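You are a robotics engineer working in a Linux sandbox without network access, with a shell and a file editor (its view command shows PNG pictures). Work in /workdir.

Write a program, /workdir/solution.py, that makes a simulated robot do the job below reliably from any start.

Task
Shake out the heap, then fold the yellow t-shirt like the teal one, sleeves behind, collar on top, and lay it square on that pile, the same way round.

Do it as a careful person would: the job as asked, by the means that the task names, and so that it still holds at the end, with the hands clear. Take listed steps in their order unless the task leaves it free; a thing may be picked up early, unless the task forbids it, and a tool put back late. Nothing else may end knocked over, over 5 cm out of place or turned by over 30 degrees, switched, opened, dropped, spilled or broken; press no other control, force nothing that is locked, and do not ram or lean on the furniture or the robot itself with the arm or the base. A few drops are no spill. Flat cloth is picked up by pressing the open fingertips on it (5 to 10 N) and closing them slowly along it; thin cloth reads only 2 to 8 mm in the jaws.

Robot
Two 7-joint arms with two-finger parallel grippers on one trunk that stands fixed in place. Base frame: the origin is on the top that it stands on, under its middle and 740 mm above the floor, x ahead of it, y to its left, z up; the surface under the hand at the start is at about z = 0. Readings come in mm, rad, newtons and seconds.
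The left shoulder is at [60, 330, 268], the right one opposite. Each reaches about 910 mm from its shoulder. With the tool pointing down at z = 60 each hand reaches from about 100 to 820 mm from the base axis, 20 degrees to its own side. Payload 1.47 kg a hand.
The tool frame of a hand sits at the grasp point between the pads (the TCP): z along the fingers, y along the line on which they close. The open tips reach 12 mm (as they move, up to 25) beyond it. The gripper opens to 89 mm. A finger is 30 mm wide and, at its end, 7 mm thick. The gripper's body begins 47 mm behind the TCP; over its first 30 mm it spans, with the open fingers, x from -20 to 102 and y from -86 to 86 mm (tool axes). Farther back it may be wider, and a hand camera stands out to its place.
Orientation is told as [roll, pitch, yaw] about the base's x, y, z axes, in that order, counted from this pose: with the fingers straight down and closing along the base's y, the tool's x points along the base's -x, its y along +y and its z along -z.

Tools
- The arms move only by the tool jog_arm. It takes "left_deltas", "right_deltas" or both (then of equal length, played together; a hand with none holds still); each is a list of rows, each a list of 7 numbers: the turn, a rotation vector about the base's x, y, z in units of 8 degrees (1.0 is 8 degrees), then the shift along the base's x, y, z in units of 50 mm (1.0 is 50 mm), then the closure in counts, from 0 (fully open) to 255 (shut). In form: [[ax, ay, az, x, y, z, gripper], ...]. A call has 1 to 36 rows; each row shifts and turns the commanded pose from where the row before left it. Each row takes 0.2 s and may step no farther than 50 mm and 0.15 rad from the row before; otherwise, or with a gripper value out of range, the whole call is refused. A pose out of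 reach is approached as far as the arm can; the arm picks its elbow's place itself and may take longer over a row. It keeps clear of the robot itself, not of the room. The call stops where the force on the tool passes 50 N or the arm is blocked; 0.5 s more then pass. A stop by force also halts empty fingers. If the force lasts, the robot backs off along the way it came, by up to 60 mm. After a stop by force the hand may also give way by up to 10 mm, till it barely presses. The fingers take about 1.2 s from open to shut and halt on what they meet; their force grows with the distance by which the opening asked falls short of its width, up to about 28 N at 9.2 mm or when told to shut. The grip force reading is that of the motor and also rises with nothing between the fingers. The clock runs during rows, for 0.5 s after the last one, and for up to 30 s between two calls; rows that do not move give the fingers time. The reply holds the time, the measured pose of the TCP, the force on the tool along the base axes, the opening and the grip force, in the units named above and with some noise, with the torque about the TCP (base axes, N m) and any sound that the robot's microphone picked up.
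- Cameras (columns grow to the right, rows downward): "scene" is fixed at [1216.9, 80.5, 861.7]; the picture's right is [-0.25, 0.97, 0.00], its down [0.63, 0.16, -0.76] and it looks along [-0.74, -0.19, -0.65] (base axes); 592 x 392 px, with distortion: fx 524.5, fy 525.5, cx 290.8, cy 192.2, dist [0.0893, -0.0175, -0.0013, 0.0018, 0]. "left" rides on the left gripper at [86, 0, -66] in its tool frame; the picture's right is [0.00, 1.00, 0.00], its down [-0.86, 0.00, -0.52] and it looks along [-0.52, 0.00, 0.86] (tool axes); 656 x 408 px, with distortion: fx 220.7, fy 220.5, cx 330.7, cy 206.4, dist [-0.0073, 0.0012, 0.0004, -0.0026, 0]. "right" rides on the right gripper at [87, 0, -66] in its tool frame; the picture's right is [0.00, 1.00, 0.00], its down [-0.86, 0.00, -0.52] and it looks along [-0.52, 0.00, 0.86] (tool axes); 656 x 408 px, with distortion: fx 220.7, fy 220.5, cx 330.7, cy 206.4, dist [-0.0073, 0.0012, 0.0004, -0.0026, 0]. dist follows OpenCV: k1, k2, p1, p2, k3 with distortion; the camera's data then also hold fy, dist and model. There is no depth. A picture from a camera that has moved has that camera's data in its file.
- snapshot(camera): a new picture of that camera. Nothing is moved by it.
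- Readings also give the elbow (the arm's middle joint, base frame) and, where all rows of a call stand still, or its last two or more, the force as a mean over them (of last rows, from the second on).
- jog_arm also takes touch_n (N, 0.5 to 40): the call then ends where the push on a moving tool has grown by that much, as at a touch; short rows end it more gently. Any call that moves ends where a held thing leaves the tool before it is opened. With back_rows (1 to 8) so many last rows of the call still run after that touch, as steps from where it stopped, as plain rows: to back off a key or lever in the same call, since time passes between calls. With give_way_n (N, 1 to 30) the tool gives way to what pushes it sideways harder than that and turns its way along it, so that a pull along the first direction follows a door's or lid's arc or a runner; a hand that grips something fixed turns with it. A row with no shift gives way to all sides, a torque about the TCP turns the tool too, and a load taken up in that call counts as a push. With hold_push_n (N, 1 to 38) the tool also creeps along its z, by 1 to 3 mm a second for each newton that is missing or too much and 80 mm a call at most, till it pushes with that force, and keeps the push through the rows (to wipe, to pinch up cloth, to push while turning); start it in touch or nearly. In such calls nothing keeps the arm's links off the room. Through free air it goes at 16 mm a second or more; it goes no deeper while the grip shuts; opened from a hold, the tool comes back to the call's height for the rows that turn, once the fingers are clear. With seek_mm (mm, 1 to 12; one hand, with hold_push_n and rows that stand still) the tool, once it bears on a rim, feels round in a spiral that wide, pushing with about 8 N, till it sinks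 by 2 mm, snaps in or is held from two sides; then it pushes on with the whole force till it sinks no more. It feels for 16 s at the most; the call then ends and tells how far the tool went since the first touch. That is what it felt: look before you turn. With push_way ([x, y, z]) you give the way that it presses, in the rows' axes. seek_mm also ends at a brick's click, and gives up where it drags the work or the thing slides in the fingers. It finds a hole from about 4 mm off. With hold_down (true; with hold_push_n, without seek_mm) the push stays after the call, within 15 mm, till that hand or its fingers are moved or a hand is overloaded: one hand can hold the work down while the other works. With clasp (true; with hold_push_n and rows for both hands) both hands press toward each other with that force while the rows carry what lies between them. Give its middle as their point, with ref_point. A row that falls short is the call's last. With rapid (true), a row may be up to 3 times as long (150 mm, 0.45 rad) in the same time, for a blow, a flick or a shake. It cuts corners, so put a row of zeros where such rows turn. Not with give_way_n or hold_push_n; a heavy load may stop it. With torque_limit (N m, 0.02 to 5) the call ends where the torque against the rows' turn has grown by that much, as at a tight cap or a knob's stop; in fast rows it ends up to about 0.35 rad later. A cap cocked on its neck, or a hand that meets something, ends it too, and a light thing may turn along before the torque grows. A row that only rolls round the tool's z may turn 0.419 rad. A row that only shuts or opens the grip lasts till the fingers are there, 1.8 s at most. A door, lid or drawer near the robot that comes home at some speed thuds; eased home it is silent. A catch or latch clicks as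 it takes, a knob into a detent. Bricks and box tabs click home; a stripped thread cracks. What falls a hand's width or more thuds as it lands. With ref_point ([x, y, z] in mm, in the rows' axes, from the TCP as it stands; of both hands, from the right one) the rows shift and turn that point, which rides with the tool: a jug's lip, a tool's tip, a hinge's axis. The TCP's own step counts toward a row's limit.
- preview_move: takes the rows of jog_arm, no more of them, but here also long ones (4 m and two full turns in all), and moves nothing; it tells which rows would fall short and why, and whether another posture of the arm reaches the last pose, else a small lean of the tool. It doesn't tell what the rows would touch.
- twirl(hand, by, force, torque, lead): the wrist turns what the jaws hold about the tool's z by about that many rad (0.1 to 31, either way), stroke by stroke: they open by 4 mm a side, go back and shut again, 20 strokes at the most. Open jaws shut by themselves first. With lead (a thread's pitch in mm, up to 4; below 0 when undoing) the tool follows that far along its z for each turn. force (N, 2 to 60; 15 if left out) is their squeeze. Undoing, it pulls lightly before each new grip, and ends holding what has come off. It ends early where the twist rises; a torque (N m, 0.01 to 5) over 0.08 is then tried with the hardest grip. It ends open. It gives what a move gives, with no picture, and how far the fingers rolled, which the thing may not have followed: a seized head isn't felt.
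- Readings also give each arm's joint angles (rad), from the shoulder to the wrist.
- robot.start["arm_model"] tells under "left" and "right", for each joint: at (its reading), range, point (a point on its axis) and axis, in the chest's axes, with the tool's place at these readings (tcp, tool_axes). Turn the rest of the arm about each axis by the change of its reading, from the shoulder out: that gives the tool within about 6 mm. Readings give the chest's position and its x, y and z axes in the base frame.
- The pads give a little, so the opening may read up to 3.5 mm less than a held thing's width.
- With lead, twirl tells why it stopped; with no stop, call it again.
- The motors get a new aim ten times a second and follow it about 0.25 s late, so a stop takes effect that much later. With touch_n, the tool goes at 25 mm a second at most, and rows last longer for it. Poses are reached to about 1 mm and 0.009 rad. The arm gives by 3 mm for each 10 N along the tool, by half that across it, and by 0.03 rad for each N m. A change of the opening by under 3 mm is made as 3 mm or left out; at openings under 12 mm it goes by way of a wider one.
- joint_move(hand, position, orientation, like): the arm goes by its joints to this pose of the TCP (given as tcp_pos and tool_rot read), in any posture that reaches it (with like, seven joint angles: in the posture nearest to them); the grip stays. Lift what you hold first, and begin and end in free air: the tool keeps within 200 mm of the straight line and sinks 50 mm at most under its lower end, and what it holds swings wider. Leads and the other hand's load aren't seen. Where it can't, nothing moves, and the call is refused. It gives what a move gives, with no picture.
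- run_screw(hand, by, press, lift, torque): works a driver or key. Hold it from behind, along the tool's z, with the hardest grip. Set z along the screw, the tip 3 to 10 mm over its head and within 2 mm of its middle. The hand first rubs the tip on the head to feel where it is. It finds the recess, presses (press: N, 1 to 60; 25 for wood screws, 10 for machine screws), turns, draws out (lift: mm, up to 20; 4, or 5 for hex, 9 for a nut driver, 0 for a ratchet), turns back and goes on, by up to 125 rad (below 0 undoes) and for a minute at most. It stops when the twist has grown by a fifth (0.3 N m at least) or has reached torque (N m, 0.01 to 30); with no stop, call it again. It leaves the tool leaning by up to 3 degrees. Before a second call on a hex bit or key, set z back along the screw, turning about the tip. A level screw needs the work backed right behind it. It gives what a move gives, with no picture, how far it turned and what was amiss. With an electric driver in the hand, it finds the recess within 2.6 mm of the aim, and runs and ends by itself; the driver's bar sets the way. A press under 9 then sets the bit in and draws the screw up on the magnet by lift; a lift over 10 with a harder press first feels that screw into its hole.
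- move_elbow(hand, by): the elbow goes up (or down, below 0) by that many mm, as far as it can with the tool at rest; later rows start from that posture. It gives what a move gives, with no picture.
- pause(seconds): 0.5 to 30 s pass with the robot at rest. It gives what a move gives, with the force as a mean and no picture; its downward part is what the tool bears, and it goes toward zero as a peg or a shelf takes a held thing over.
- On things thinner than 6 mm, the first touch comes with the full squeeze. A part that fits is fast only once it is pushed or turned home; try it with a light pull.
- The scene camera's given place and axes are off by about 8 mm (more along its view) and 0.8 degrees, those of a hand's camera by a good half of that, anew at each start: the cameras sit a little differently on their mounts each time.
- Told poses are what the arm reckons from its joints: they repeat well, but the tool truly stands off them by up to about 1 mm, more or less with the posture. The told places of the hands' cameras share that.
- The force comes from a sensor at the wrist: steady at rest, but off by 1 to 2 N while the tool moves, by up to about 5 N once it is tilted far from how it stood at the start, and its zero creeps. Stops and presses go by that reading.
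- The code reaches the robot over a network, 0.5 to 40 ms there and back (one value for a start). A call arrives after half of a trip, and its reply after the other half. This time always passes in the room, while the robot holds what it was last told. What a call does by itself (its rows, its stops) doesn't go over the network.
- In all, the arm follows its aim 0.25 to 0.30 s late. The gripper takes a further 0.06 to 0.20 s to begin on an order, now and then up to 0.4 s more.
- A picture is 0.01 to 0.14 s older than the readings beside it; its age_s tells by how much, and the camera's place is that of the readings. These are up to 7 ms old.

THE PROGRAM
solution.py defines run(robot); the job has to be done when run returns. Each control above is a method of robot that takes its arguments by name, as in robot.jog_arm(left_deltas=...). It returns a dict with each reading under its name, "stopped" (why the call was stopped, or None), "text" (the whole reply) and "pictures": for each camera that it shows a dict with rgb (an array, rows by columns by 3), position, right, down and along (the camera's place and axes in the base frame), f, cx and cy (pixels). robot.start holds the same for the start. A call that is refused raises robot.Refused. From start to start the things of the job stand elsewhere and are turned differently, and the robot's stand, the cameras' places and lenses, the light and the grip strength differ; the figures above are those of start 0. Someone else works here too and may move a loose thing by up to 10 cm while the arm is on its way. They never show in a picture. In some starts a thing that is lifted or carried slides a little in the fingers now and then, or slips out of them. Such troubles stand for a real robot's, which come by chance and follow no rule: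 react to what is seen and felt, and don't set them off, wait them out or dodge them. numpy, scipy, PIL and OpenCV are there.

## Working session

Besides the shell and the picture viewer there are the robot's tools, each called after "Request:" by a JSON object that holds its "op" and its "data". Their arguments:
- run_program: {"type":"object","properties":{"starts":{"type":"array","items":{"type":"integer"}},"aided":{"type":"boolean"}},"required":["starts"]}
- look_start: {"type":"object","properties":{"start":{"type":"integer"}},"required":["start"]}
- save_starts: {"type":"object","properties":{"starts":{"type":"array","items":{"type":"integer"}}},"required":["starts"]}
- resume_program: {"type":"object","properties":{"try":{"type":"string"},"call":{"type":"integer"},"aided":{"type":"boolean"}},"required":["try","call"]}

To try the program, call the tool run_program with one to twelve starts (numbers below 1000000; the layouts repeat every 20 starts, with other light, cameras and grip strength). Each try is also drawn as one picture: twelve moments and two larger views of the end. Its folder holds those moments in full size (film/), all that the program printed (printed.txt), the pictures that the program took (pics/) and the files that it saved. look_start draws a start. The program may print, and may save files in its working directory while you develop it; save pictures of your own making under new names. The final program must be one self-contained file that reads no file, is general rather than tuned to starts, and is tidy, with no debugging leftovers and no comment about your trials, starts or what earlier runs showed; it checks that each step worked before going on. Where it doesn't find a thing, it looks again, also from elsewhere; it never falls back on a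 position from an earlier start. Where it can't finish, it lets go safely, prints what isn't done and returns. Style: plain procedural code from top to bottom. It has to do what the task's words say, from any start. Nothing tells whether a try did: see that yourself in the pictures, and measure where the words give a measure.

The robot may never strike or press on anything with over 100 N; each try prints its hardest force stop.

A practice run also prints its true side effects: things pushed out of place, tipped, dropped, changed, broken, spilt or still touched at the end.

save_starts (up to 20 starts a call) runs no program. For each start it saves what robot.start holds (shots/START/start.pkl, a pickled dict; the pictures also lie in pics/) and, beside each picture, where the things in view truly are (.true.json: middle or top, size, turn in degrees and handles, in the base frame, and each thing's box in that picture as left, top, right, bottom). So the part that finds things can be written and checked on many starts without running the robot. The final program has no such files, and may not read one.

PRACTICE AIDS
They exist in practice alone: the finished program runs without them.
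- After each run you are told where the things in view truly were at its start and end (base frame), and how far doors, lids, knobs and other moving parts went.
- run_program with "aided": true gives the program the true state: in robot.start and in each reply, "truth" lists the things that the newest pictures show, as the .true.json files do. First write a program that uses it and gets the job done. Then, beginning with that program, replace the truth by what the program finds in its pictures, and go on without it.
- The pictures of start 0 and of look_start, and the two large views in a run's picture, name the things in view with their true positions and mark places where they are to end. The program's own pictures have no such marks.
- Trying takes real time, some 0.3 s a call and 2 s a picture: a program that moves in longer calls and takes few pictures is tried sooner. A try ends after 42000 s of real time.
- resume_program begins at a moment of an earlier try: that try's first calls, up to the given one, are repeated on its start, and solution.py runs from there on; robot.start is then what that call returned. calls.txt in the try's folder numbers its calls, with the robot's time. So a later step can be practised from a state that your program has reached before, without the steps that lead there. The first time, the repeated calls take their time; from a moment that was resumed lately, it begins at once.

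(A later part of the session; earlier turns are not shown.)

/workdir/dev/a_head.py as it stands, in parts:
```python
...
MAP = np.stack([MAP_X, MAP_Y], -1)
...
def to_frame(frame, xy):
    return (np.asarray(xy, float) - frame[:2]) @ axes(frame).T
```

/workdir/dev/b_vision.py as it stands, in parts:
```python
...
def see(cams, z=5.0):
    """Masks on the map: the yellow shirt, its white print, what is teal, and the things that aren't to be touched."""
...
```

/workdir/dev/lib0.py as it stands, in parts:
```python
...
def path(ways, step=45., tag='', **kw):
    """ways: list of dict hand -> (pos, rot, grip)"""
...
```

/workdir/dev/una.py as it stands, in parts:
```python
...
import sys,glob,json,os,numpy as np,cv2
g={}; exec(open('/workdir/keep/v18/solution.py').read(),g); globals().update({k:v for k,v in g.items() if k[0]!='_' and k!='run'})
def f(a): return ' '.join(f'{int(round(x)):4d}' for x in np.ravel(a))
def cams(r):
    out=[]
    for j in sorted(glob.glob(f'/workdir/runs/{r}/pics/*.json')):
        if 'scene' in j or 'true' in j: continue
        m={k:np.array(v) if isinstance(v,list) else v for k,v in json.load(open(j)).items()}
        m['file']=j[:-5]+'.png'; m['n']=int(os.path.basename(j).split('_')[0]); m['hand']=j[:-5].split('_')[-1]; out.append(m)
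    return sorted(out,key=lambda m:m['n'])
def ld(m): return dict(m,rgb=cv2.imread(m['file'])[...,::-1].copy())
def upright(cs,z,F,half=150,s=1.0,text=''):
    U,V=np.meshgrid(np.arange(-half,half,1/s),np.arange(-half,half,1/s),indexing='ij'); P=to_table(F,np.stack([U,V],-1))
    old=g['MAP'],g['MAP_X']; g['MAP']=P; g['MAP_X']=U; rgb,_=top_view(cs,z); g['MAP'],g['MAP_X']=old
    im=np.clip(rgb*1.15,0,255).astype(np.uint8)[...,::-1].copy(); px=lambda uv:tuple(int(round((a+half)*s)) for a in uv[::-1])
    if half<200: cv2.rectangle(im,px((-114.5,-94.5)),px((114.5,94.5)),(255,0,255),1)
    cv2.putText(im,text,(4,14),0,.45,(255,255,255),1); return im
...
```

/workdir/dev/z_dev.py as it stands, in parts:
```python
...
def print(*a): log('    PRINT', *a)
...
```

Request:
{"op": "run_program", "data": {"starts": [60,61,66,68,69,70,71,72,74,75,76,78], "aided": false}}

```text
start 60: the program ran to its end; ended at 339 s after 189 calls; force stops 0; side effects: none; picture: runs/019_start60/film.png
truly, at the start (base frame, mm): small yellow t-shirt middle [550.0, 3.0, 35.0], its own corners (two of the hem, then the upper outer ends) [[557.0, 47.0, 1.0], [577.0, -3.0, 2.0], [559.0, -113.0, 1.0], [492.0, 43.0, 1.0]], the middle of its top edge [549.0, -27.0, 56.0], 18% lying open; folded small teal t-shirt middle [440.0, -355.0, 31.0], turned 68.0 degrees; folded small red t-shirt middle [431.0, -360.0, 10.0], turned 65.0 degrees
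truly, at the end (base frame, mm): small yellow t-shirt middle [444.0, -354.0, 58.0], its own corners (two of the hem, then the upper outer ends) [[316.0, -375.0, 56.0], [387.0, -253.0, 47.0], [387.0, -372.0, 58.0], [417.0, -306.0, 70.0]], the middle of its top edge [357.0, -318.0, 46.0], 25% lying open

start 61: the program ran to its end; ended at 373 s after 206 calls; force stops 0; side effects: none; picture: runs/019_start61/film.png
truly, at the start (base frame, mm): small yellow t-shirt middle [550.0, 3.0, 35.0], its own corners (two of the hem, then the upper outer ends) [[557.0, 47.0, 1.0], [577.0, -3.0, 2.0], [559.0, -113.0, 1.0], [492.0, 43.0, 1.0]], the middle of its top edge [549.0, -27.0, 56.0], 18% lying open; folded small teal t-shirt middle [450.0, -332.0, 31.0], turned 106.0 degrees; folded small red t-shirt middle [440.0, -344.0, 10.0], turned 103.0 degrees; blue shorts middle [578.0, 359.0, 9.0], its own corners (two of the hem, then the upper outer ends) [[516.0, 541.0, 5.0], [501.0, 521.0, 13.0], [423.0, 408.0, 2.0], [424.0, 418.0, 14.0]], the middle of its top edge [420.0, 228.0, 17.0], 33% lying open
truly, at the end (base frame, mm): small yellow t-shirt middle [447.0, -332.0, 56.0], its own corners (two of the hem, then the upper outer ends) [[363.0, -408.0, 49.0], [330.0, -314.0, 54.0], [406.0, -374.0, 59.0], [392.0, -306.0, 70.0]], the middle of its top edge [350.0, -356.0, 53.0], 25% lying open

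start 66: the program ran to its end; ended at 1092 s after 549 calls; force stops 0; side effects: none; picture: runs/019_start66/film.png
truly, at the start (base frame, mm): small yellow t-shirt middle [547.0, -19.0, 32.0], its own corners (two of the hem, then the upper outer ends) [[626.0, -15.0, 1.0], [554.0, -24.0, 1.0], [498.0, 79.0, 1.0], [602.0, -96.0, 1.0]], the middle of its top edge [463.0, 3.0, 5.0], 21% lying open; folded small teal t-shirt middle [540.0, -458.0, 31.0], turned 85.0 degrees; folded small red t-shirt middle [530.0, -456.0, 10.0], turned 82.0 degrees; blue shorts middle [578.0, 359.0, 9.0], its own corners (two of the hem, then the upper outer ends) [[516.0, 541.0, 5.0], [501.0, 521.0, 13.0], [423.0, 408.0, 2.0], [424.0, 418.0, 14.0]], the middle of its top edge [420.0, 228.0, 17.0], 33% lying open
truly, at the end (base frame, mm): small yellow t-shirt middle [559.0, -454.0, 57.0], its own corners (two of the hem, then the upper outer ends) [[459.0, -509.0, 53.0], [463.0, -390.0, 52.0], [521.0, -468.0, 53.0], [495.0, -435.0, 58.0]], the middle of its top edge [458.0, -454.0, 45.0], 26% lying open

start 68: the program ran to its end; ended at 441 s after 246 calls; force stops 0; side effects: none; picture: runs/019_start68/film.png
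truly, at the start (base frame, mm): small yellow t-shirt middle [553.0, -1.0, 32.0], its own corners (two of the hem, then the upper outer ends) [[474.0, -5.0, 1.0], [546.0, 4.0, 1.0], [602.0, -99.0, 1.0], [498.0, 76.0, 1.0]], the middle of its top edge [637.0, -23.0, 5.0], 21% lying open; folded small teal t-shirt middle [549.0, -434.0, 31.0], turned 113.0 degrees; folded small red t-shirt middle [542.0, -442.0, 10.0], turned 110.0 degrees
truly, at the end (base frame, mm): small yellow t-shirt middle [553.0, -420.0, 55.0], its own corners (two of the hem, then the upper outer ends) [[491.0, -529.0, 53.0], [441.0, -435.0, 50.0], [525.0, -482.0, 54.0], [500.0, -378.0, 57.0]], the middle of its top edge [461.0, -461.0, 47.0], 27% lying open

start 69: the program ran to its end; ended at 1100 s after 954 calls; force stops 0; side effects: none; picture: runs/019_start69/film.png
truly, at the start (base frame, mm): small yellow t-shirt middle [550.0, 3.0, 35.0], its own corners (two of the hem, then the upper outer ends) [[557.0, 47.0, 1.0], [577.0, -3.0, 2.0], [559.0, -113.0, 1.0], [492.0, 43.0, 1.0]], the middle of its top edge [549.0, -27.0, 56.0], 18% lying open; folded small teal t-shirt middle [514.0, -408.0, 31.0], turned 63.0 degrees; folded small red t-shirt middle [505.0, -412.0, 10.0], turned 61.0 degrees; blue shorts middle [578.0, 359.0, 9.0], its own corners (two of the hem, then the upper outer ends) [[516.0, 541.0, 5.0], [501.0, 521.0, 13.0], [423.0, 408.0, 2.0], [424.0, 418.0, 14.0]], the middle of its top edge [420.0, 228.0, 17.0], 33% lying open
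truly, at the end (base frame, mm): small yellow t-shirt middle [522.0, -407.0, 55.0], its own corners (two of the hem, then the upper outer ends) [[404.0, -420.0, 51.0], [440.0, -301.0, 58.0], [455.0, -385.0, 48.0], [510.0, -346.0, 70.0]], the middle of its top edge [432.0, -370.0, 49.0], 27% lying open
gain: the cloth is not where it was
Trying again: the cloth is not where it was
Trying again: the cloth is not where it was
Trying again: the cloth is not where it was
Trying again: the cloth is not where it was
Trying again: the cloth is not where it was
Trying again: the cloth is not where it was
Trying again: the cloth is not where it was
Trying again: the cloth is not where it was
Trying again: the cloth is not where it was
Trying again: the cloth is not where it was
Trying again: the cloth is not where it was
Trying again: the cloth is not where it was
Trying again: the cloth is not where it was
Trying again: the cloth is not where it was
Trying again: the cloth is not where it was
Trying again: the cloth is not where it was
Trying again: the cloth is not where it was
Trying again: the cloth is not where it was
Trying again: the cloth is not where it was
Trying again: the cloth is not where it was
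Trying again: the cloth is not where it was
Trying again: the cloth is not where it was
Trying again: the cloth is not where it was
Trying again: the cloth is not where it was
Trying again: the cloth is not where it was
Trying again: the cloth is not where it was
Trying again: the cloth is not where it was
Trying again: the cloth is not where it was
Trying again: the cloth is not where it was
Trying again: the cloth is not where it was
Trying again: the cloth is not where it was
Trying again: the cloth is not where it was
Trying again: the cloth is not where it was
Trying again: the cloth is not where it was
Trying again: the cloth is not where it was
Trying again: the cloth is not where it was
Trying again: the cloth is not where it was
Trying again: the cloth is not where it was
Trying again: the cloth is not where it was
Trying again: the cloth is not where it was
Trying again: the cloth is not where it was
Trying again: the cloth is not where it was
Trying again: the cloth is not where it was
Trying again: the cloth is not where it was
Trying again: the cloth is not where it was
Trying again: the cloth is not where it was
Trying again: the cloth is not where it was
Trying again: the cloth is not where it was
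Trying again: the cloth is not where it was
Trying again: the cloth is not where it was
Trying again: the cloth is not where it was
Trying again: the cloth is not where it was
Trying again: the cloth is not where it was
Trying again: the cloth is not where it was
Trying again: the cloth is not where it was
Trying again: the cloth is not where it was

start 70: the program ran to its end; ended at 1160 s after 614 calls; force stops 0; side effects: none; picture: runs/019_start70/film.png
truly, at the start (base frame, mm): small yellow t-shirt middle [553.0, -1.0, 32.0], its own corners (two of the hem, then the upper outer ends) [[474.0, -6.0, 1.0], [546.0, 3.0, 1.0], [602.0, -99.0, 1.0], [498.0, 76.0, 1.0]], the middle of its top edge [637.0, -23.0, 5.0], 21% lying open; folded small teal t-shirt middle [526.0, -364.0, 31.0], turned 122.0 degrees; folded small red t-shirt middle [521.0, -369.0, 10.0], turned 119.0 degrees; blue shorts middle [578.0, 359.0, 9.0], its own corners (two of the hem, then the upper outer ends) [[516.0, 541.0, 5.0], [501.0, 521.0, 13.0], [423.0, 408.0, 2.0], [424.0, 418.0, 14.0]], the middle of its top edge [420.0, 228.0, 17.0], 33% lying open
truly, at the end (base frame, mm): small yellow t-shirt middle [524.0, -367.0, 56.0], its own corners (two of the hem, then the upper outer ends) [[468.0, -480.0, 62.0], [410.0, -371.0, 47.0], [496.0, -421.0, 55.0], [461.0, -382.0, 60.0]], the middle of its top edge [442.0, -419.0, 56.0], 26% lying open
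Not done: the yellow shirt does not lie neatly folded and square on the pile.

start 71: the program ran to its end; ended at 427 s after 235 calls; force stops 0; side effects: none; picture: runs/019_start71/film.png
truly, at the start (base frame, mm): small yellow t-shirt middle [553.0, -1.0, 32.0], its own corners (two of the hem, then the upper outer ends) [[474.0, -6.0, 1.0], [546.0, 3.0, 1.0], [602.0, -99.0, 1.0], [498.0, 76.0, 1.0]], the middle of its top edge [637.0, -23.0, 5.0], 21% lying open; folded small teal t-shirt middle [485.0, -363.0, 31.0], turned 85.0 degrees; folded small red t-shirt middle [475.0, -361.0, 10.0], turned 82.0 degrees
truly, at the end (base frame, mm): small yellow t-shirt middle [483.0, -357.0, 56.0], its own corners (two of the hem, then the upper outer ends) [[383.0, -415.0, 48.0], [392.0, -301.0, 47.0], [418.0, -362.0, 52.0], [440.0, -318.0, 62.0]], the middle of its top edge [384.0, -345.0, 43.0], 26% lying open

start 72: the program ran to its end; ended at 1218 s after 630 calls; force stops 0; side effects: none; picture: runs/019_start72/film.png
truly, at the start (base frame, mm): small yellow t-shirt middle [550.0, -23.0, 35.0], its own corners (two of the hem, then the upper outer ends) [[543.0, -67.0, 1.0], [523.0, -17.0, 2.0], [541.0, 92.0, 1.0], [608.0, -63.0, 1.0]], the middle of its top edge [551.0, 7.0, 56.0], 18% lying open; folded small teal t-shirt middle [523.0, -356.0, 31.0], turned 86.0 degrees; folded small red t-shirt middle [513.0, -355.0, 10.0], turned 84.0 degrees
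truly, at the end (base frame, mm): small yellow t-shirt middle [523.0, -355.0, 55.0], its own corners (two of the hem, then the upper outer ends) [[429.0, -404.0, 43.0], [460.0, -261.0, 15.0], [435.0, -327.0, 46.0], [492.0, -306.0, 57.0]], the middle of its top edge [425.0, -369.0, 51.0], 28% lying open
That did not work: the fingers closed on nothing
Not done: the yellow shirt does not lie neatly folded and square on the pile.

start 74: the program ran to its end; ended at 997 s after 522 calls; force stops 1, the hardest at 50 N; side effects: none; picture: runs/019_start74/film.png
truly, at the start (base frame, mm): small yellow t-shirt middle [550.0, -23.0, 35.0], its own corners (two of the hem, then the upper outer ends) [[543.0, -67.0, 1.0], [523.0, -17.0, 2.0], [541.0, 92.0, 1.0], [608.0, -63.0, 1.0]], the middle of its top edge [551.0, 7.0, 56.0], 18% lying open; folded small teal t-shirt middle [462.0, -425.0, 31.0], turned 118.0 degrees; folded small red t-shirt middle [456.0, -430.0, 10.0], turned 115.0 degrees
truly, at the end (base frame, mm): small yellow t-shirt middle [460.0, -421.0, 55.0], its own corners (two of the hem, then the upper outer ends) [[394.0, -538.0, 53.0], [332.0, -404.0, 58.0], [441.0, -470.0, 47.0], [402.0, -413.0, 59.0]], the middle of its top edge [369.0, -461.0, 48.0], 27% lying open
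That did not work: stopped in row 2 (right hand): the force on the tool passed its limit at 50 N (the readings are from after the stop); the commanded pose is now the measured one

start 75: the program ran to its end; ended at 1209 s after 822 calls; force stops 0; side effects: none; picture: runs/019_start75/film.png
truly, at the start (base frame, mm): small yellow t-shirt middle [547.0, -19.0, 32.0], its own corners (two of the hem, then the upper outer ends) [[626.0, -15.0, 1.0], [554.0, -24.0, 1.0], [498.0, 79.0, 1.0], [602.0, -96.0, 1.0]], the middle of its top edge [463.0, 3.0, 5.0], 21% lying open; folded small teal t-shirt middle [582.0, -399.0, 31.0], turned 113.0 degrees; folded small red t-shirt middle [574.0, -407.0, 10.0], turned 110.0 degrees
truly, at the end (base frame, mm): small yellow t-shirt middle [354.0, -114.0, 17.0], its own corners (two of the hem, then the upper outer ends) [[323.0, -80.0, 2.0], [549.0, -15.0, 7.0], [373.0, 19.0, 1.0], [256.0, -114.0, 19.0]], the middle of its top edge [285.0, -111.0, 13.0], 37% lying open
rying again: the cloth is not where it was
Trying again: the cloth is not where it was
Trying again: the cloth is not where it was
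Trying again: the cloth is not where it was
Trying again: the cloth is not where it was
Trying again: the cloth is not where it was
Trying again: the cloth is not where it was
Trying again: the cloth is not where it was
Trying again: the cloth is not where it was
Trying again: the cloth is not where it was
Trying again: the cloth is not where it was
Trying again: the cloth is not where it was
Trying again: the cloth is not where it was
Trying again: the cloth is not where it was
Trying again: the cloth is not where it was
Trying again: the cloth is not where it was
Trying again: the cloth is not where it was
Trying again: the cloth is not where it was
Trying again: the cloth is not where it was
Trying again: the cloth is not where it was
Trying again: the cloth is not where it was
Trying again: the cloth is not where it was
Trying again: the cloth is not where it was
Trying again: the cloth is not where it was
Trying again: the cloth is not where it was
Trying again: the cloth is not where it was
Trying again: the cloth is not where it was
Trying again: the cloth is not where it was
Trying again: the cloth is not where it was
Trying again: the cloth is not where it was
Trying again: the cloth is not where it was
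Trying again: the cloth is not where it was
Trying again: the cloth is not where it was
Trying again: the cloth is not where it was
Trying again: the cloth is not where it was
Trying again: the cloth is not where it was
Trying again: the cloth is not where it was
Trying again: the cloth is not where it was
Trying again: the cloth is not where it was
Trying again: the cloth is not where it was
Trying again: the cloth is not where it was
Trying again: the cloth is not where it was
Trying again: the cloth is not where it was
Trying again: the cloth is not where it was
Trying again: the cloth is not where it was
Trying again: the cloth is not where it was
Trying again: the cloth is not where it was
Trying again: the cloth is not where it was
Trying again: the cloth is not where it was
Trying again: the cloth is not where it was
Trying again: the cloth is not where it was
Trying again: the cloth is not where it was
Trying again: the cloth is not where it was
Trying again: the cloth is not where it was
That did not work: the shirt does not lie open
Not done: the yellow shirt does not lie neatly folded and square on the pile.

start 76: the program ran to its end; ended at 758 s after 408 calls; force stops 0; side effects: none; picture: runs/019_start76/film.png
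truly, at the start (base frame, mm): small yellow t-shirt middle [550.0, -23.0, 35.0], its own corners (two of the hem, then the upper outer ends) [[543.0, -67.0, 1.0], [523.0, -17.0, 2.0], [541.0, 92.0, 1.0], [608.0, -63.0, 1.0]], the middle of its top edge [551.0, 7.0, 56.0], 18% lying open; folded small teal t-shirt middle [564.0, -454.0, 31.0], turned 80.0 degrees; folded small red t-shirt middle [554.0, -451.0, 10.0], turned 77.0 degrees
truly, at the end (base frame, mm): small yellow t-shirt middle [574.0, -443.0, 55.0], its own corners (two of the hem, then the upper outer ends) [[471.0, -510.0, 51.0], [467.0, -395.0, 52.0], [503.0, -474.0, 53.0], [522.0, -407.0, 69.0]], the middle of its top edge [475.0, -421.0, 62.0], 26% lying open

start 78: the program ran to its end; ended at 406 s after 228 calls; force stops 0; side effects: none; picture: runs/019_start78/film.png
truly, at the start (base frame, mm): small yellow t-shirt middle [550.0, -23.0, 35.0], its own corners (two of the hem, then the upper outer ends) [[543.0, -67.0, 1.0], [523.0, -17.0, 2.0], [541.0, 92.0, 1.0], [608.0, -63.0, 1.0]], the middle of its top edge [551.0, 7.0, 56.0], 18% lying open; folded small teal t-shirt middle [478.0, -417.0, 31.0], turned 82.0 degrees; folded small red t-shirt middle [468.0, -413.0, 10.0], turned 80.0 degrees
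truly, at the end (base frame, mm): small yellow t-shirt middle [486.0, -402.0, 57.0], its own corners (two of the hem, then the upper outer ends) [[368.0, -473.0, 65.0], [385.0, -333.0, 59.0], [431.0, -426.0, 47.0], [438.0, -383.0, 59.0]], the middle of its top edge [386.0, -390.0, 49.0], 27% lying open
```

```bash
cd /workdir; sed -i 's#keep/v18/solution.py#keep/v19/solution.py#' dev/una.py; for d in runs/019_*; do echo "$d: $(uniq -c $d/printed.txt | cut -c1-90 | tr '\n' '|') pics $(ls $d/pics | wc -l)"; done; python dev/una.py 019 60,61,66,68,69,70
```

```text
runs/019_start60:  pics 126
runs/019_start61:  pics 134
runs/019_start66:  pics 336
runs/019_start68:  pics 156
runs/019_start69:     147 Trying again: the cloth is not where it was| pics 902
runs/019_start70:       1 Not done: the yellow shirt does not lie neatly folded and square on the pile.| pics 388
runs/019_start71:  pics 148
runs/019_start72:       1 That did not work: the fingers closed on nothing|      1 Not done: the yellow shirt does not lie neatly folded and square on the pile.| pics 380
runs/019_start74:       1 That did not work: stopped in row 2 (right hand): the force on the tool passed its| pics 306
runs/019_start75:      58 Trying again: the cloth is not where it was|      1 That did not work: the shirt does not lie open|      1 Not done: the yellow shirt does not lie neatly folded and square on the pile.| pics 624
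runs/019_start76:  pics 268
runs/019_start78:  pics 150
019_start60 pile  443 -357  158  210  175 first  443 -357  158
   edges  107  111  112   97 size  220  208 widths  163  174  188  203  206 untidy 1.11 
   edges  107  101  112   95 size  219  196 widths  163  172  186  189  192 untidy 0.61 
019_start61 pile  452 -332  196  202  168 first  453 -332  196
   edges  102  103  119   90 size  221  193 widths  155  164  177  188  190 untidy 0.78 
   edges  102   92  121   89 size  223  181 widths  155  164  175  176  174 untidy 0.59 
019_start66 pile  554 -307  176  205  171 first  543 -459  176
   edges  100  124  133  109 size  233  234 widths  125  166  196  224  231 untidy 2.28 
   edges   99  114  135  101 size  234  215 widths  123  166  193  210  211 untidy 1.52 
   edges  100  111  135  101 size  234  212 widths  120  165  191  209  206 untidy 1.39 
   edges  119  106  119  106 size  238  213 widths  147  176  195  212  195 untidy 1.43  back at  534 -450  177
019_start66 pile  552 -329  179  206  171 first  543 -459  176
   edges  107  103  106  107 size  213  210 widths  161  174  186  203  208 untidy 1.31 
   edges  107   94  106   93 size  213  187 widths  164  174  180  181  181 untidy 0.38 
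   edges  107   94  107   94 size  214  187 widths  163  174  181  181  183 untidy 0.39  back at  558 -455  181
019_start68 pile  536 -395  203  211  175 first  552 -434  203
   edges  111  100  115   96 size  226  196 widths  165  172  182  191  196 untidy 0.73 
   edges  111   98  116   94 size  227  192 widths  166  172  182  189  191 untidy 0.72 
   edges  114   96  114   96 size  227  192 widths  165  173  183  189  190 untidy 0.73  back at  548 -424  204
019_start69 pile  499 -310  154  210  174 first  516 -408  155
   edges  107  124  111  100 size  218  224 widths  158  170  196  214  209 untidy 1.75 
   edges  107  116  112   97 size  219  213 widths  159  171  194  200  197 untidy 1.31 
   edges  106  116  113   96 size  220  212 widths  159  170  194  197  198 untidy 1.33 
   edges  111  108  111  108 size  222  215 widths  157  170  192  199  211 untidy 1.41  back at  523 -394  155
019_start69 pile  495 -322  157  210  174 first  516 -408  155
   edges  109  114  117  104 size  227  218 widths  165  175  190  209  218 untidy 1.53 
   edges  110  103  119   93 size  229  196 widths  167  174  185  190  194 untidy 0.87 
   edges  110   99  120   94 size  230  193 widths  166  173  184  186  193 untidy 0.88 
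   edges  116  100  116  100 size  231  199 widths  166  175  185  191  192 untidy 0.88  back at  517 -405  161
019_start70 pile  528 -361  212  204  170 first  528 -361  212
   edges  100  107  114   91 size  214  198 widths  156  165  175  189  195 untidy 0.87 
   edges  100  101  114   91 size  214  193 widths  157  165  174  184  189 untidy 0.79 
   edges  100  100  113   91 size  214  191 widths  157  165  174  184  188 untidy 0.81 
019_start70 pile  528 -362  212  204  170 first  528 -361  212
   edges  102  126  121  106 size  223  232 widths  132  169  196  222  231 untidy 2.23 
   edges  100  121  122   95 size  222  215 widths  133  169  191  206  213 untidy 1.56 
   edges  102  115  121   95 size  223  211 widths  133  167  190  202  208 untidy 1.38 
019_start70 pile  531 -364  213  204  170 first  528 -361  212
   edges   99  104  117  108 size  216  212 widths  150  166  183  204  209 untidy 1.45 
   edges   98   94  117   97 size  215  191 widths  151  166  180  185  189 untidy 1.04 
```

View /workdir/tmp/m0.png

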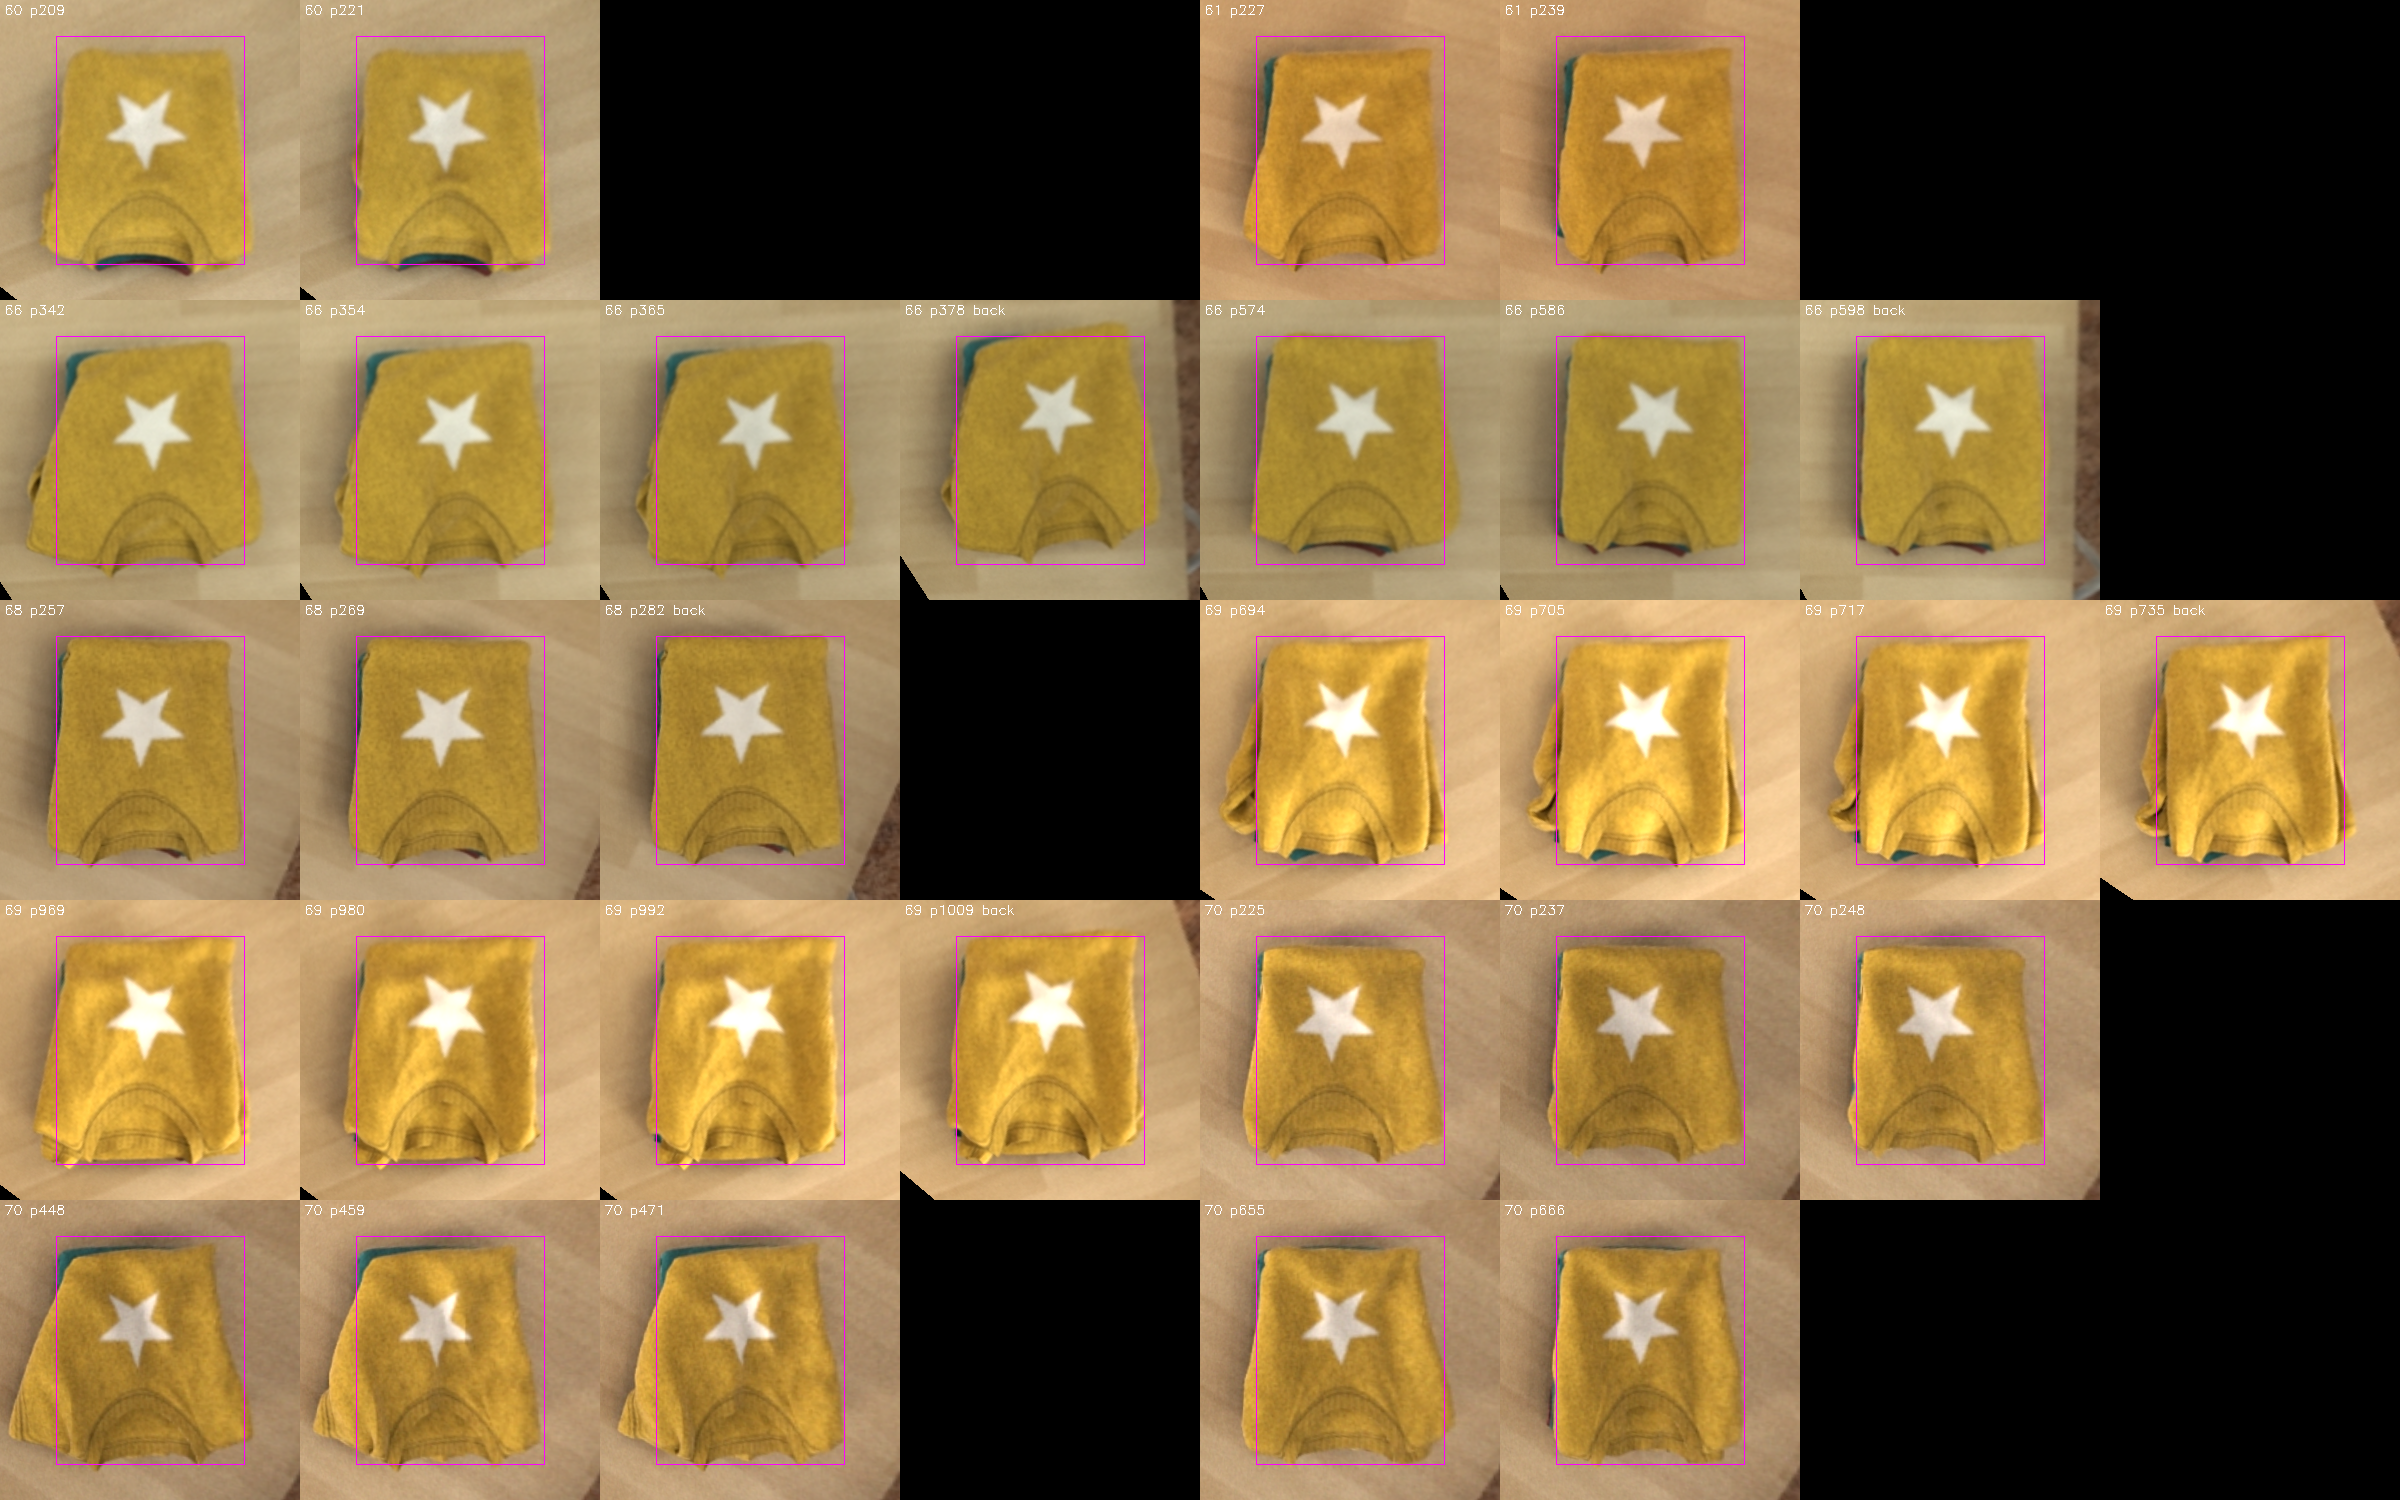

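```bash
cd /workdir; python dev/una.py 019 71,72,74,75,76,78; python - <<'E'
import cv2
im=cv2.imread('/workdir/tmp/m0.png'); cv2.imwrite('/workdir/tmp/m0.png',cv2.resize(im,None,fx=.75,fy=.75,interpolation=cv2.INTER_AREA))
E
```

```text
019_start71 pile  489 -364  176  208  173 first  489 -363  176
   edges  105  112  115   95 size  220  206 widths  157  167  181  199  204 untidy 1.10 
   edges  104  100  116   95 size  220  195 widths  158  167  178  191  192 untidy 0.65 
019_start72 pile  525 -354  177  206  171 first  525 -354  177
   edges  104  119  123  109 size  227  228 widths  138  167  196  224  227 untidy 2.03 
   edges  103  113  123   98 size  225  211 widths  141  167  193  207  206 untidy 1.35 
   edges  105  106  122   97 size  227  203 widths  143  166  189  201  196 untidy 1.02 
019_start72 pile  527 -360  179  205  172 first  525 -354  177
   edges  104  128  112  101 size  217  229 widths  155  173  198  222  221 untidy 2.06 
   edges  103  125  113   93 size  217  219 widths  158  174  196  210  205 untidy 1.65 
   edges  103  123  112   94 size  216  218 widths  158  175  195  209  205 untidy 1.59 
019_start74 pile  465 -423  208  208  173 first  465 -424  208
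   edges  111   93  106  121 size  216  214 widths  168  182  199  213  201 untidy 1.40 
019_start74 pile  464 -424  208  208  173 first  465 -424  208
   edges  104  108  116  100 size  220  208 widths  167  178  191  204  208 untidy 1.17 
   edges  104  103  116   96 size  220  198 widths  169  177  189  195  197 untidy 0.78 
   edges  103  101  117   94 size  221  196 widths  170  178  188  192  193 untidy 0.67 
019_start75 pile  569 -365  204  205  170 first  583 -396  204
   edges  104  109  118  110 size  222  219 widths  159  169  191  214  208 untidy 1.71 
   edges  104  105  118  106 size  221  210 widths  161  169  188  202  201 untidy 1.36 
   edges  103  104  117  103 size  221  207 widths  162  170  188  200  197 untidy 1.23 
   edges  110   79  116  129 size  226  208 widths  162  171  190  204  199 untidy 1.65 
019_start76 pile  601 -240  170  207  172 first  566 -454  170
   edges  107  101  109   90 size  217  192 widths  167  168  176  186  190 untidy 1.05 
   edges  107   94  110   91 size  217  185 widths  168  166  175  182  183 untidy 0.99 
   edges  108   93  108   93 size  217  187 widths  168  167  175  181  184 untidy 0.96  back at  572 -445  174
019_start76 pile  594 -261  173  207  172 first  566 -454  170
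   edges  106  119  109   93 size  215  212 widths  149  166  181  198  210 untidy 1.36 
   edges  106  108  109   91 size  215  199 widths  152  166  178  190  195 untidy 0.85 
   edges  105  101  110   91 size  215  192 widths  151  165  176  183  189 untidy 0.76 
   edges  108   97  108   97 size  216  194 widths  154  167  177  186  191 untidy 0.67  back at  575 -443  179
019_start78 pile  485 -366  174  212  177 first  479 -417  173
   edges  111  118  119  103 size  230  221 widths  169  182  197  212  215 untidy 1.51 
   edges  110  106  119   97 size  229  203 widths  170  181  192  197  199 untidy 0.81 
   edges  110  100  119   97 size  229  197 widths  171  181  191  193  193 untidy 0.58 
   edges  114   99  114   99 size  229  199 widths  172  182  193  194  193 untidy 0.68  back at  480 -403  178
```

View /workdir/tmp/m0.png

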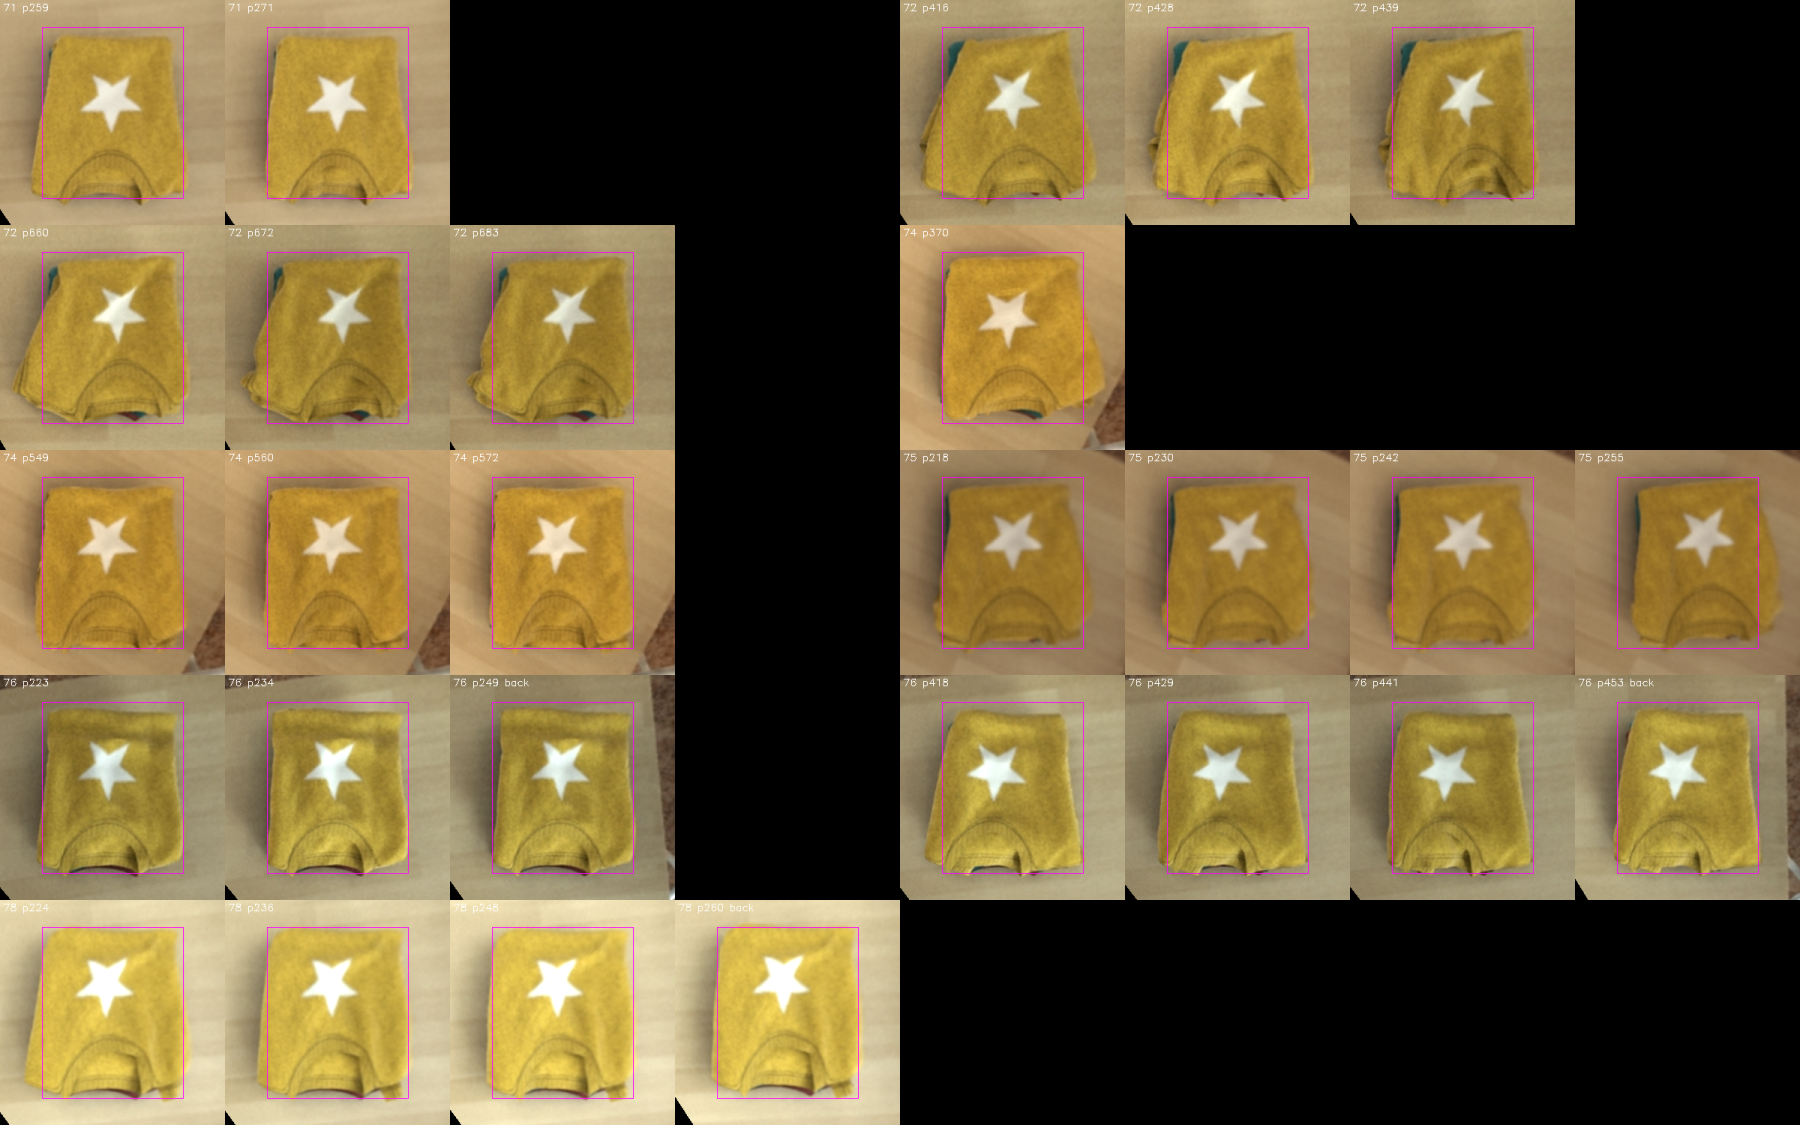

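```bash
cd /workdir; python - <<'E'
import sys; sys.path.insert(0,'/workdir/dev')
from una import *
for r in ('019_start69','019_start75'):
    C=cams(r); print(r); print(' '.join(f"{c['n']}{c['hand'][0]}:{c['position'][2]:.0f}" for c in (C[:40] if '69' in r else C[-20:])))
E
sed -n '20,40p' runs/019_start69/calls.txt | tr '\n' '|'; echo; tail -16 runs/019_start75/calls.txt | tr '\n' '|'
```

```text
019_start69
0l:309 0r:316 4l:518 5r:516 8l:518 9r:516 11l:263 24l:517 25r:516 27l:154 28r:152 45l:518 46r:516 48l:154 49r:154 65l:518 66r:516 69l:155 70r:151 85l:517 86r:515 88l:517 89r:515 91l:517 93r:516 95l:517 96r:516 98l:517 99r:516 101l:517 102r:515 104l:517 105r:516 107l:517 108r:515 110l:518 111r:516 114l:517 115r:517 117l:517
019_start75
830l:157 831r:153 837l:517 838r:516 840l:155 841r:153 847l:518 848r:517 850l:156 851r:153 857l:516 858r:516 860l:156 861r:152 868l:518 869r:515 871l:155 872r:153 878l:518 879r:515
20 26.8 s snapshot|21 26.9 s snapshot|22 29.1 s jog_arm|23 29.2 s snapshot|24 29.3 s snapshot|25 30.5 s jog_arm|26 38.8 s jog_arm|27 41.0 s jog_arm|28 44.9 s jog_arm|29 47.9 s jog_arm|30 48.7 s jog_arm|31 51.3 s jog_arm|32 54.9 s jog_arm|33 56.0 s jog_arm|34 57.2 s jog_arm|35 58.8 s jog_arm|36 58.8 s snapshot|37 58.9 s snapshot|38 61.2 s jog_arm|39 61.2 s snapshot|40 61.4 s snapshot|
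807 1188.7 s jog_arm|808 1191.1 s jog_arm|809 1192.2 s jog_arm|810 1195.4 s jog_arm|811 1195.4 s snapshot|812 1195.4 s snapshot|813 1198.6 s jog_arm|814 1198.7 s snapshot|815 1198.8 s snapshot|816 1202.2 s jog_arm|817 1203.4 s jog_arm|818 1205.8 s jog_arm|819 1206.9 s jog_arm|820 1209.2 s jog_arm|821 1209.2 s snapshot|822 1209.2 s snapshot|
```

```bash
cd /workdir; cat > dev/upv.py <<'E'
"""upv.py RUN:n1+n2[:z] ... top views (robot at the bottom) with the yellow mask's outline"""
import sys; sys.path.insert(0,'/workdir/dev')
from una import *
def tile(r,ns,z=5,half=380,s=.6,c=(430,0)):
    C={m['n']:m for m in cams(r)}; cs=[ld(C[n]) for n in ns]; v=see(cs,z); F=np.array([*c,180.])
    im=upright(cs,z,F,half,s,f'{r[4:]} {ns}')
    for m,col in ((v['pieces'],(0,0,255)),(v['others'],(255,0,0))):
        for p in MAP[m&~ndimage.binary_erosion(m)]:
            u,w=((to_frame(F,p)+half)*s).astype(int)
            if 0<=u<len(im) and 0<=w<len(im): im[u,w]=col
    return im
def sheet(ims,cols,path='/workdir/tmp/m1.png'):
    ims=ims+[ims[0]*0]*(-len(ims)%cols); cv2.imwrite(path,np.vstack([np.hstack(ims[i:i+cols]) for i in range(0,len(ims),cols)]))
if __name__=='__main__':
    sheet([tile(a.split(':')[0],[int(n) for n in a.split(':')[1].split('+')],float((a.split(':')+[5])[2])) for a in sys.argv[2:]],int(sys.argv[1]))
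E
python dev/upv.py 3 019_start69:65+66 019_start69:85+86 019_start69:114+115 019_start75:868+869 019_start75:871 019_start75:872
```

```text
(no output)
```

View /workdir/tmp/m1.png

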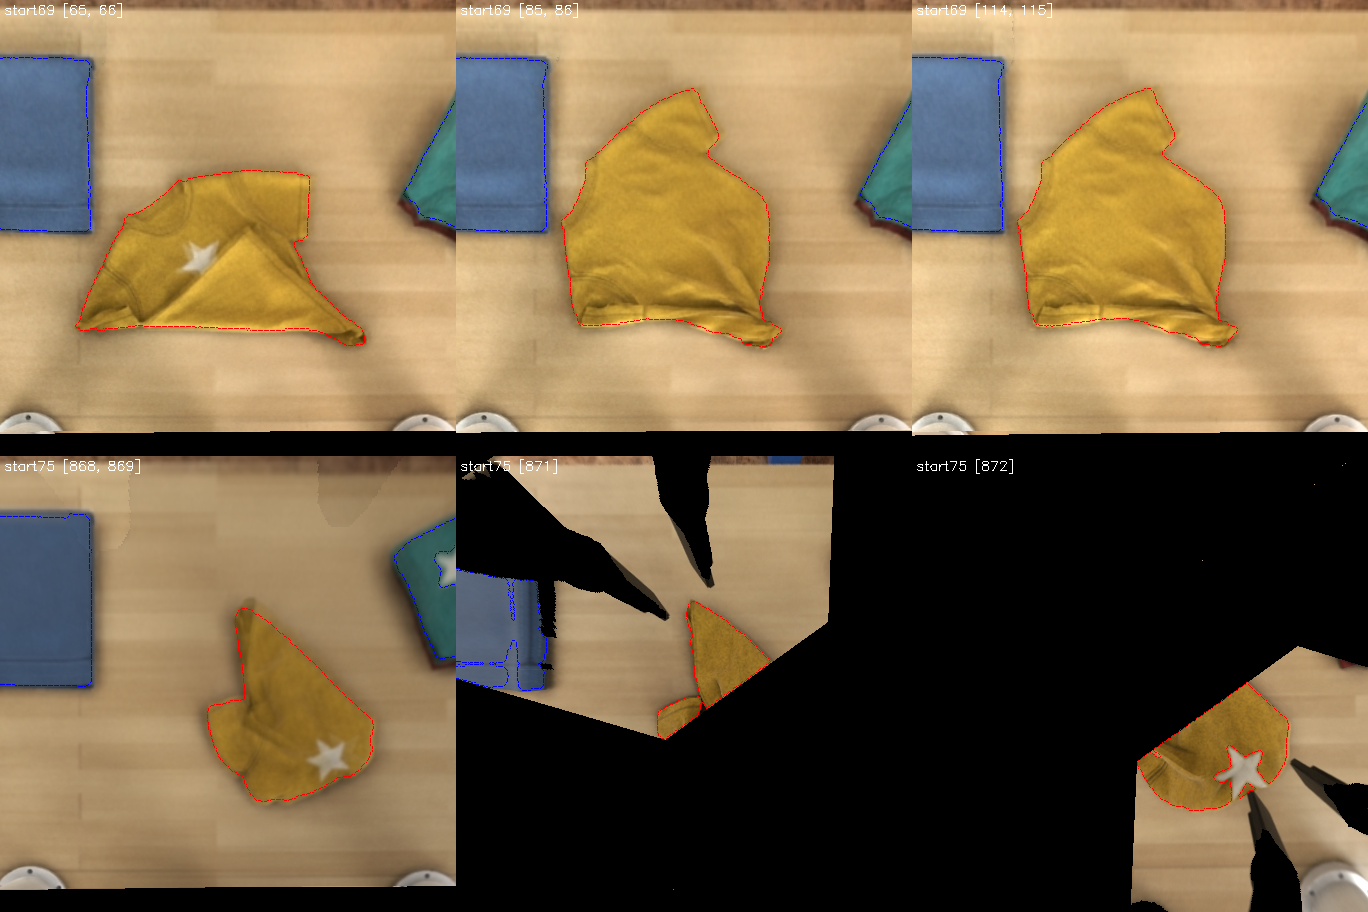

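```bash
cd /workdir; python - <<'E'
import sys; sys.path.insert(0,'/workdir/dev')
from upv import *
r='019_start74'; C=cams(r); calls=[l.split() for l in open(f'runs/{r}/calls.txt')]
snaps=[c for c in calls if c[3]=='snapshot']; C1=[c for c in C if c['n']>0]
print(len(snaps),len(C1))
for s,c in zip(snaps,C1):
    if 360<=c['n']<=395: print(s[0],s[1],c['n'],c['hand'],c['position'].round())
k=[int(s[0]) for s,c in zip(snaps,C1) if c['n']==370][0]
print([' '.join(c) for c in calls[k-1:k+14]])
def surveys(r):
    C=cams(r); return [(a['n'],b['n']) for a,b in zip(C,C[1:]) if a['hand']=='left' and b['hand']=='right' and a['position'][2]>500]
ims=[]
for r,hi in (('019_start74',365),('019_start66',335)):
    S=[s for s in surveys(r) if s[0]<hi][1:]; print(r,len(S))
    ims+=[tile(r,list(s),5,340,.3) for s in S]; ims+=[ims[0]*0]*(-len(ims)%8)
sheet(ims,8)
E
ls runs/019_start74/film
```

```text
150 150
321 608.4 365 left [203. 130. 518.]
322 608.4 366 right [ 202. -130.  516.]
324 611.6 368 right [ 529. -534.  389.]
326 614.2 370 right [ 402. -315.  390.]
334 630.8 378 left [204. 129. 517.]
335 630.8 379 right [ 204. -131.  515.]
337 632.6 381 left [204. 129. 518.]
338 632.6 382 right [ 204. -130.  516.]
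340 634.6 385 right [ 400. -416.  261.]
350 658.5 395 left [204. 130. 517.]
['326 614.2 s snapshot', '327 618.0 s jog_arm', '328 619.2 s jog_arm', '329 621.3 s jog_arm', '330 622.5 s jog_arm', '331 624.9 s jog_arm', '332 626.8 s jog_arm', '333 630.8 s jog_arm', '334 630.8 s snapshot', '335 630.8 s snapshot', '336 632.6 s jog_arm', '337 632.6 s snapshot', '338 632.6 s snapshot', '339 634.5 s jog_arm', '340 634.6 s snapshot']
019_start74 21
019_start66 20
00_0s.png
01_43s.png
02_69s.png
03_117s.png
04_168s.png
05_248s.png
06_311s.png
07_435s.png
08_602s.png
09_789s.png
10_876s.png
11_997s.png
```

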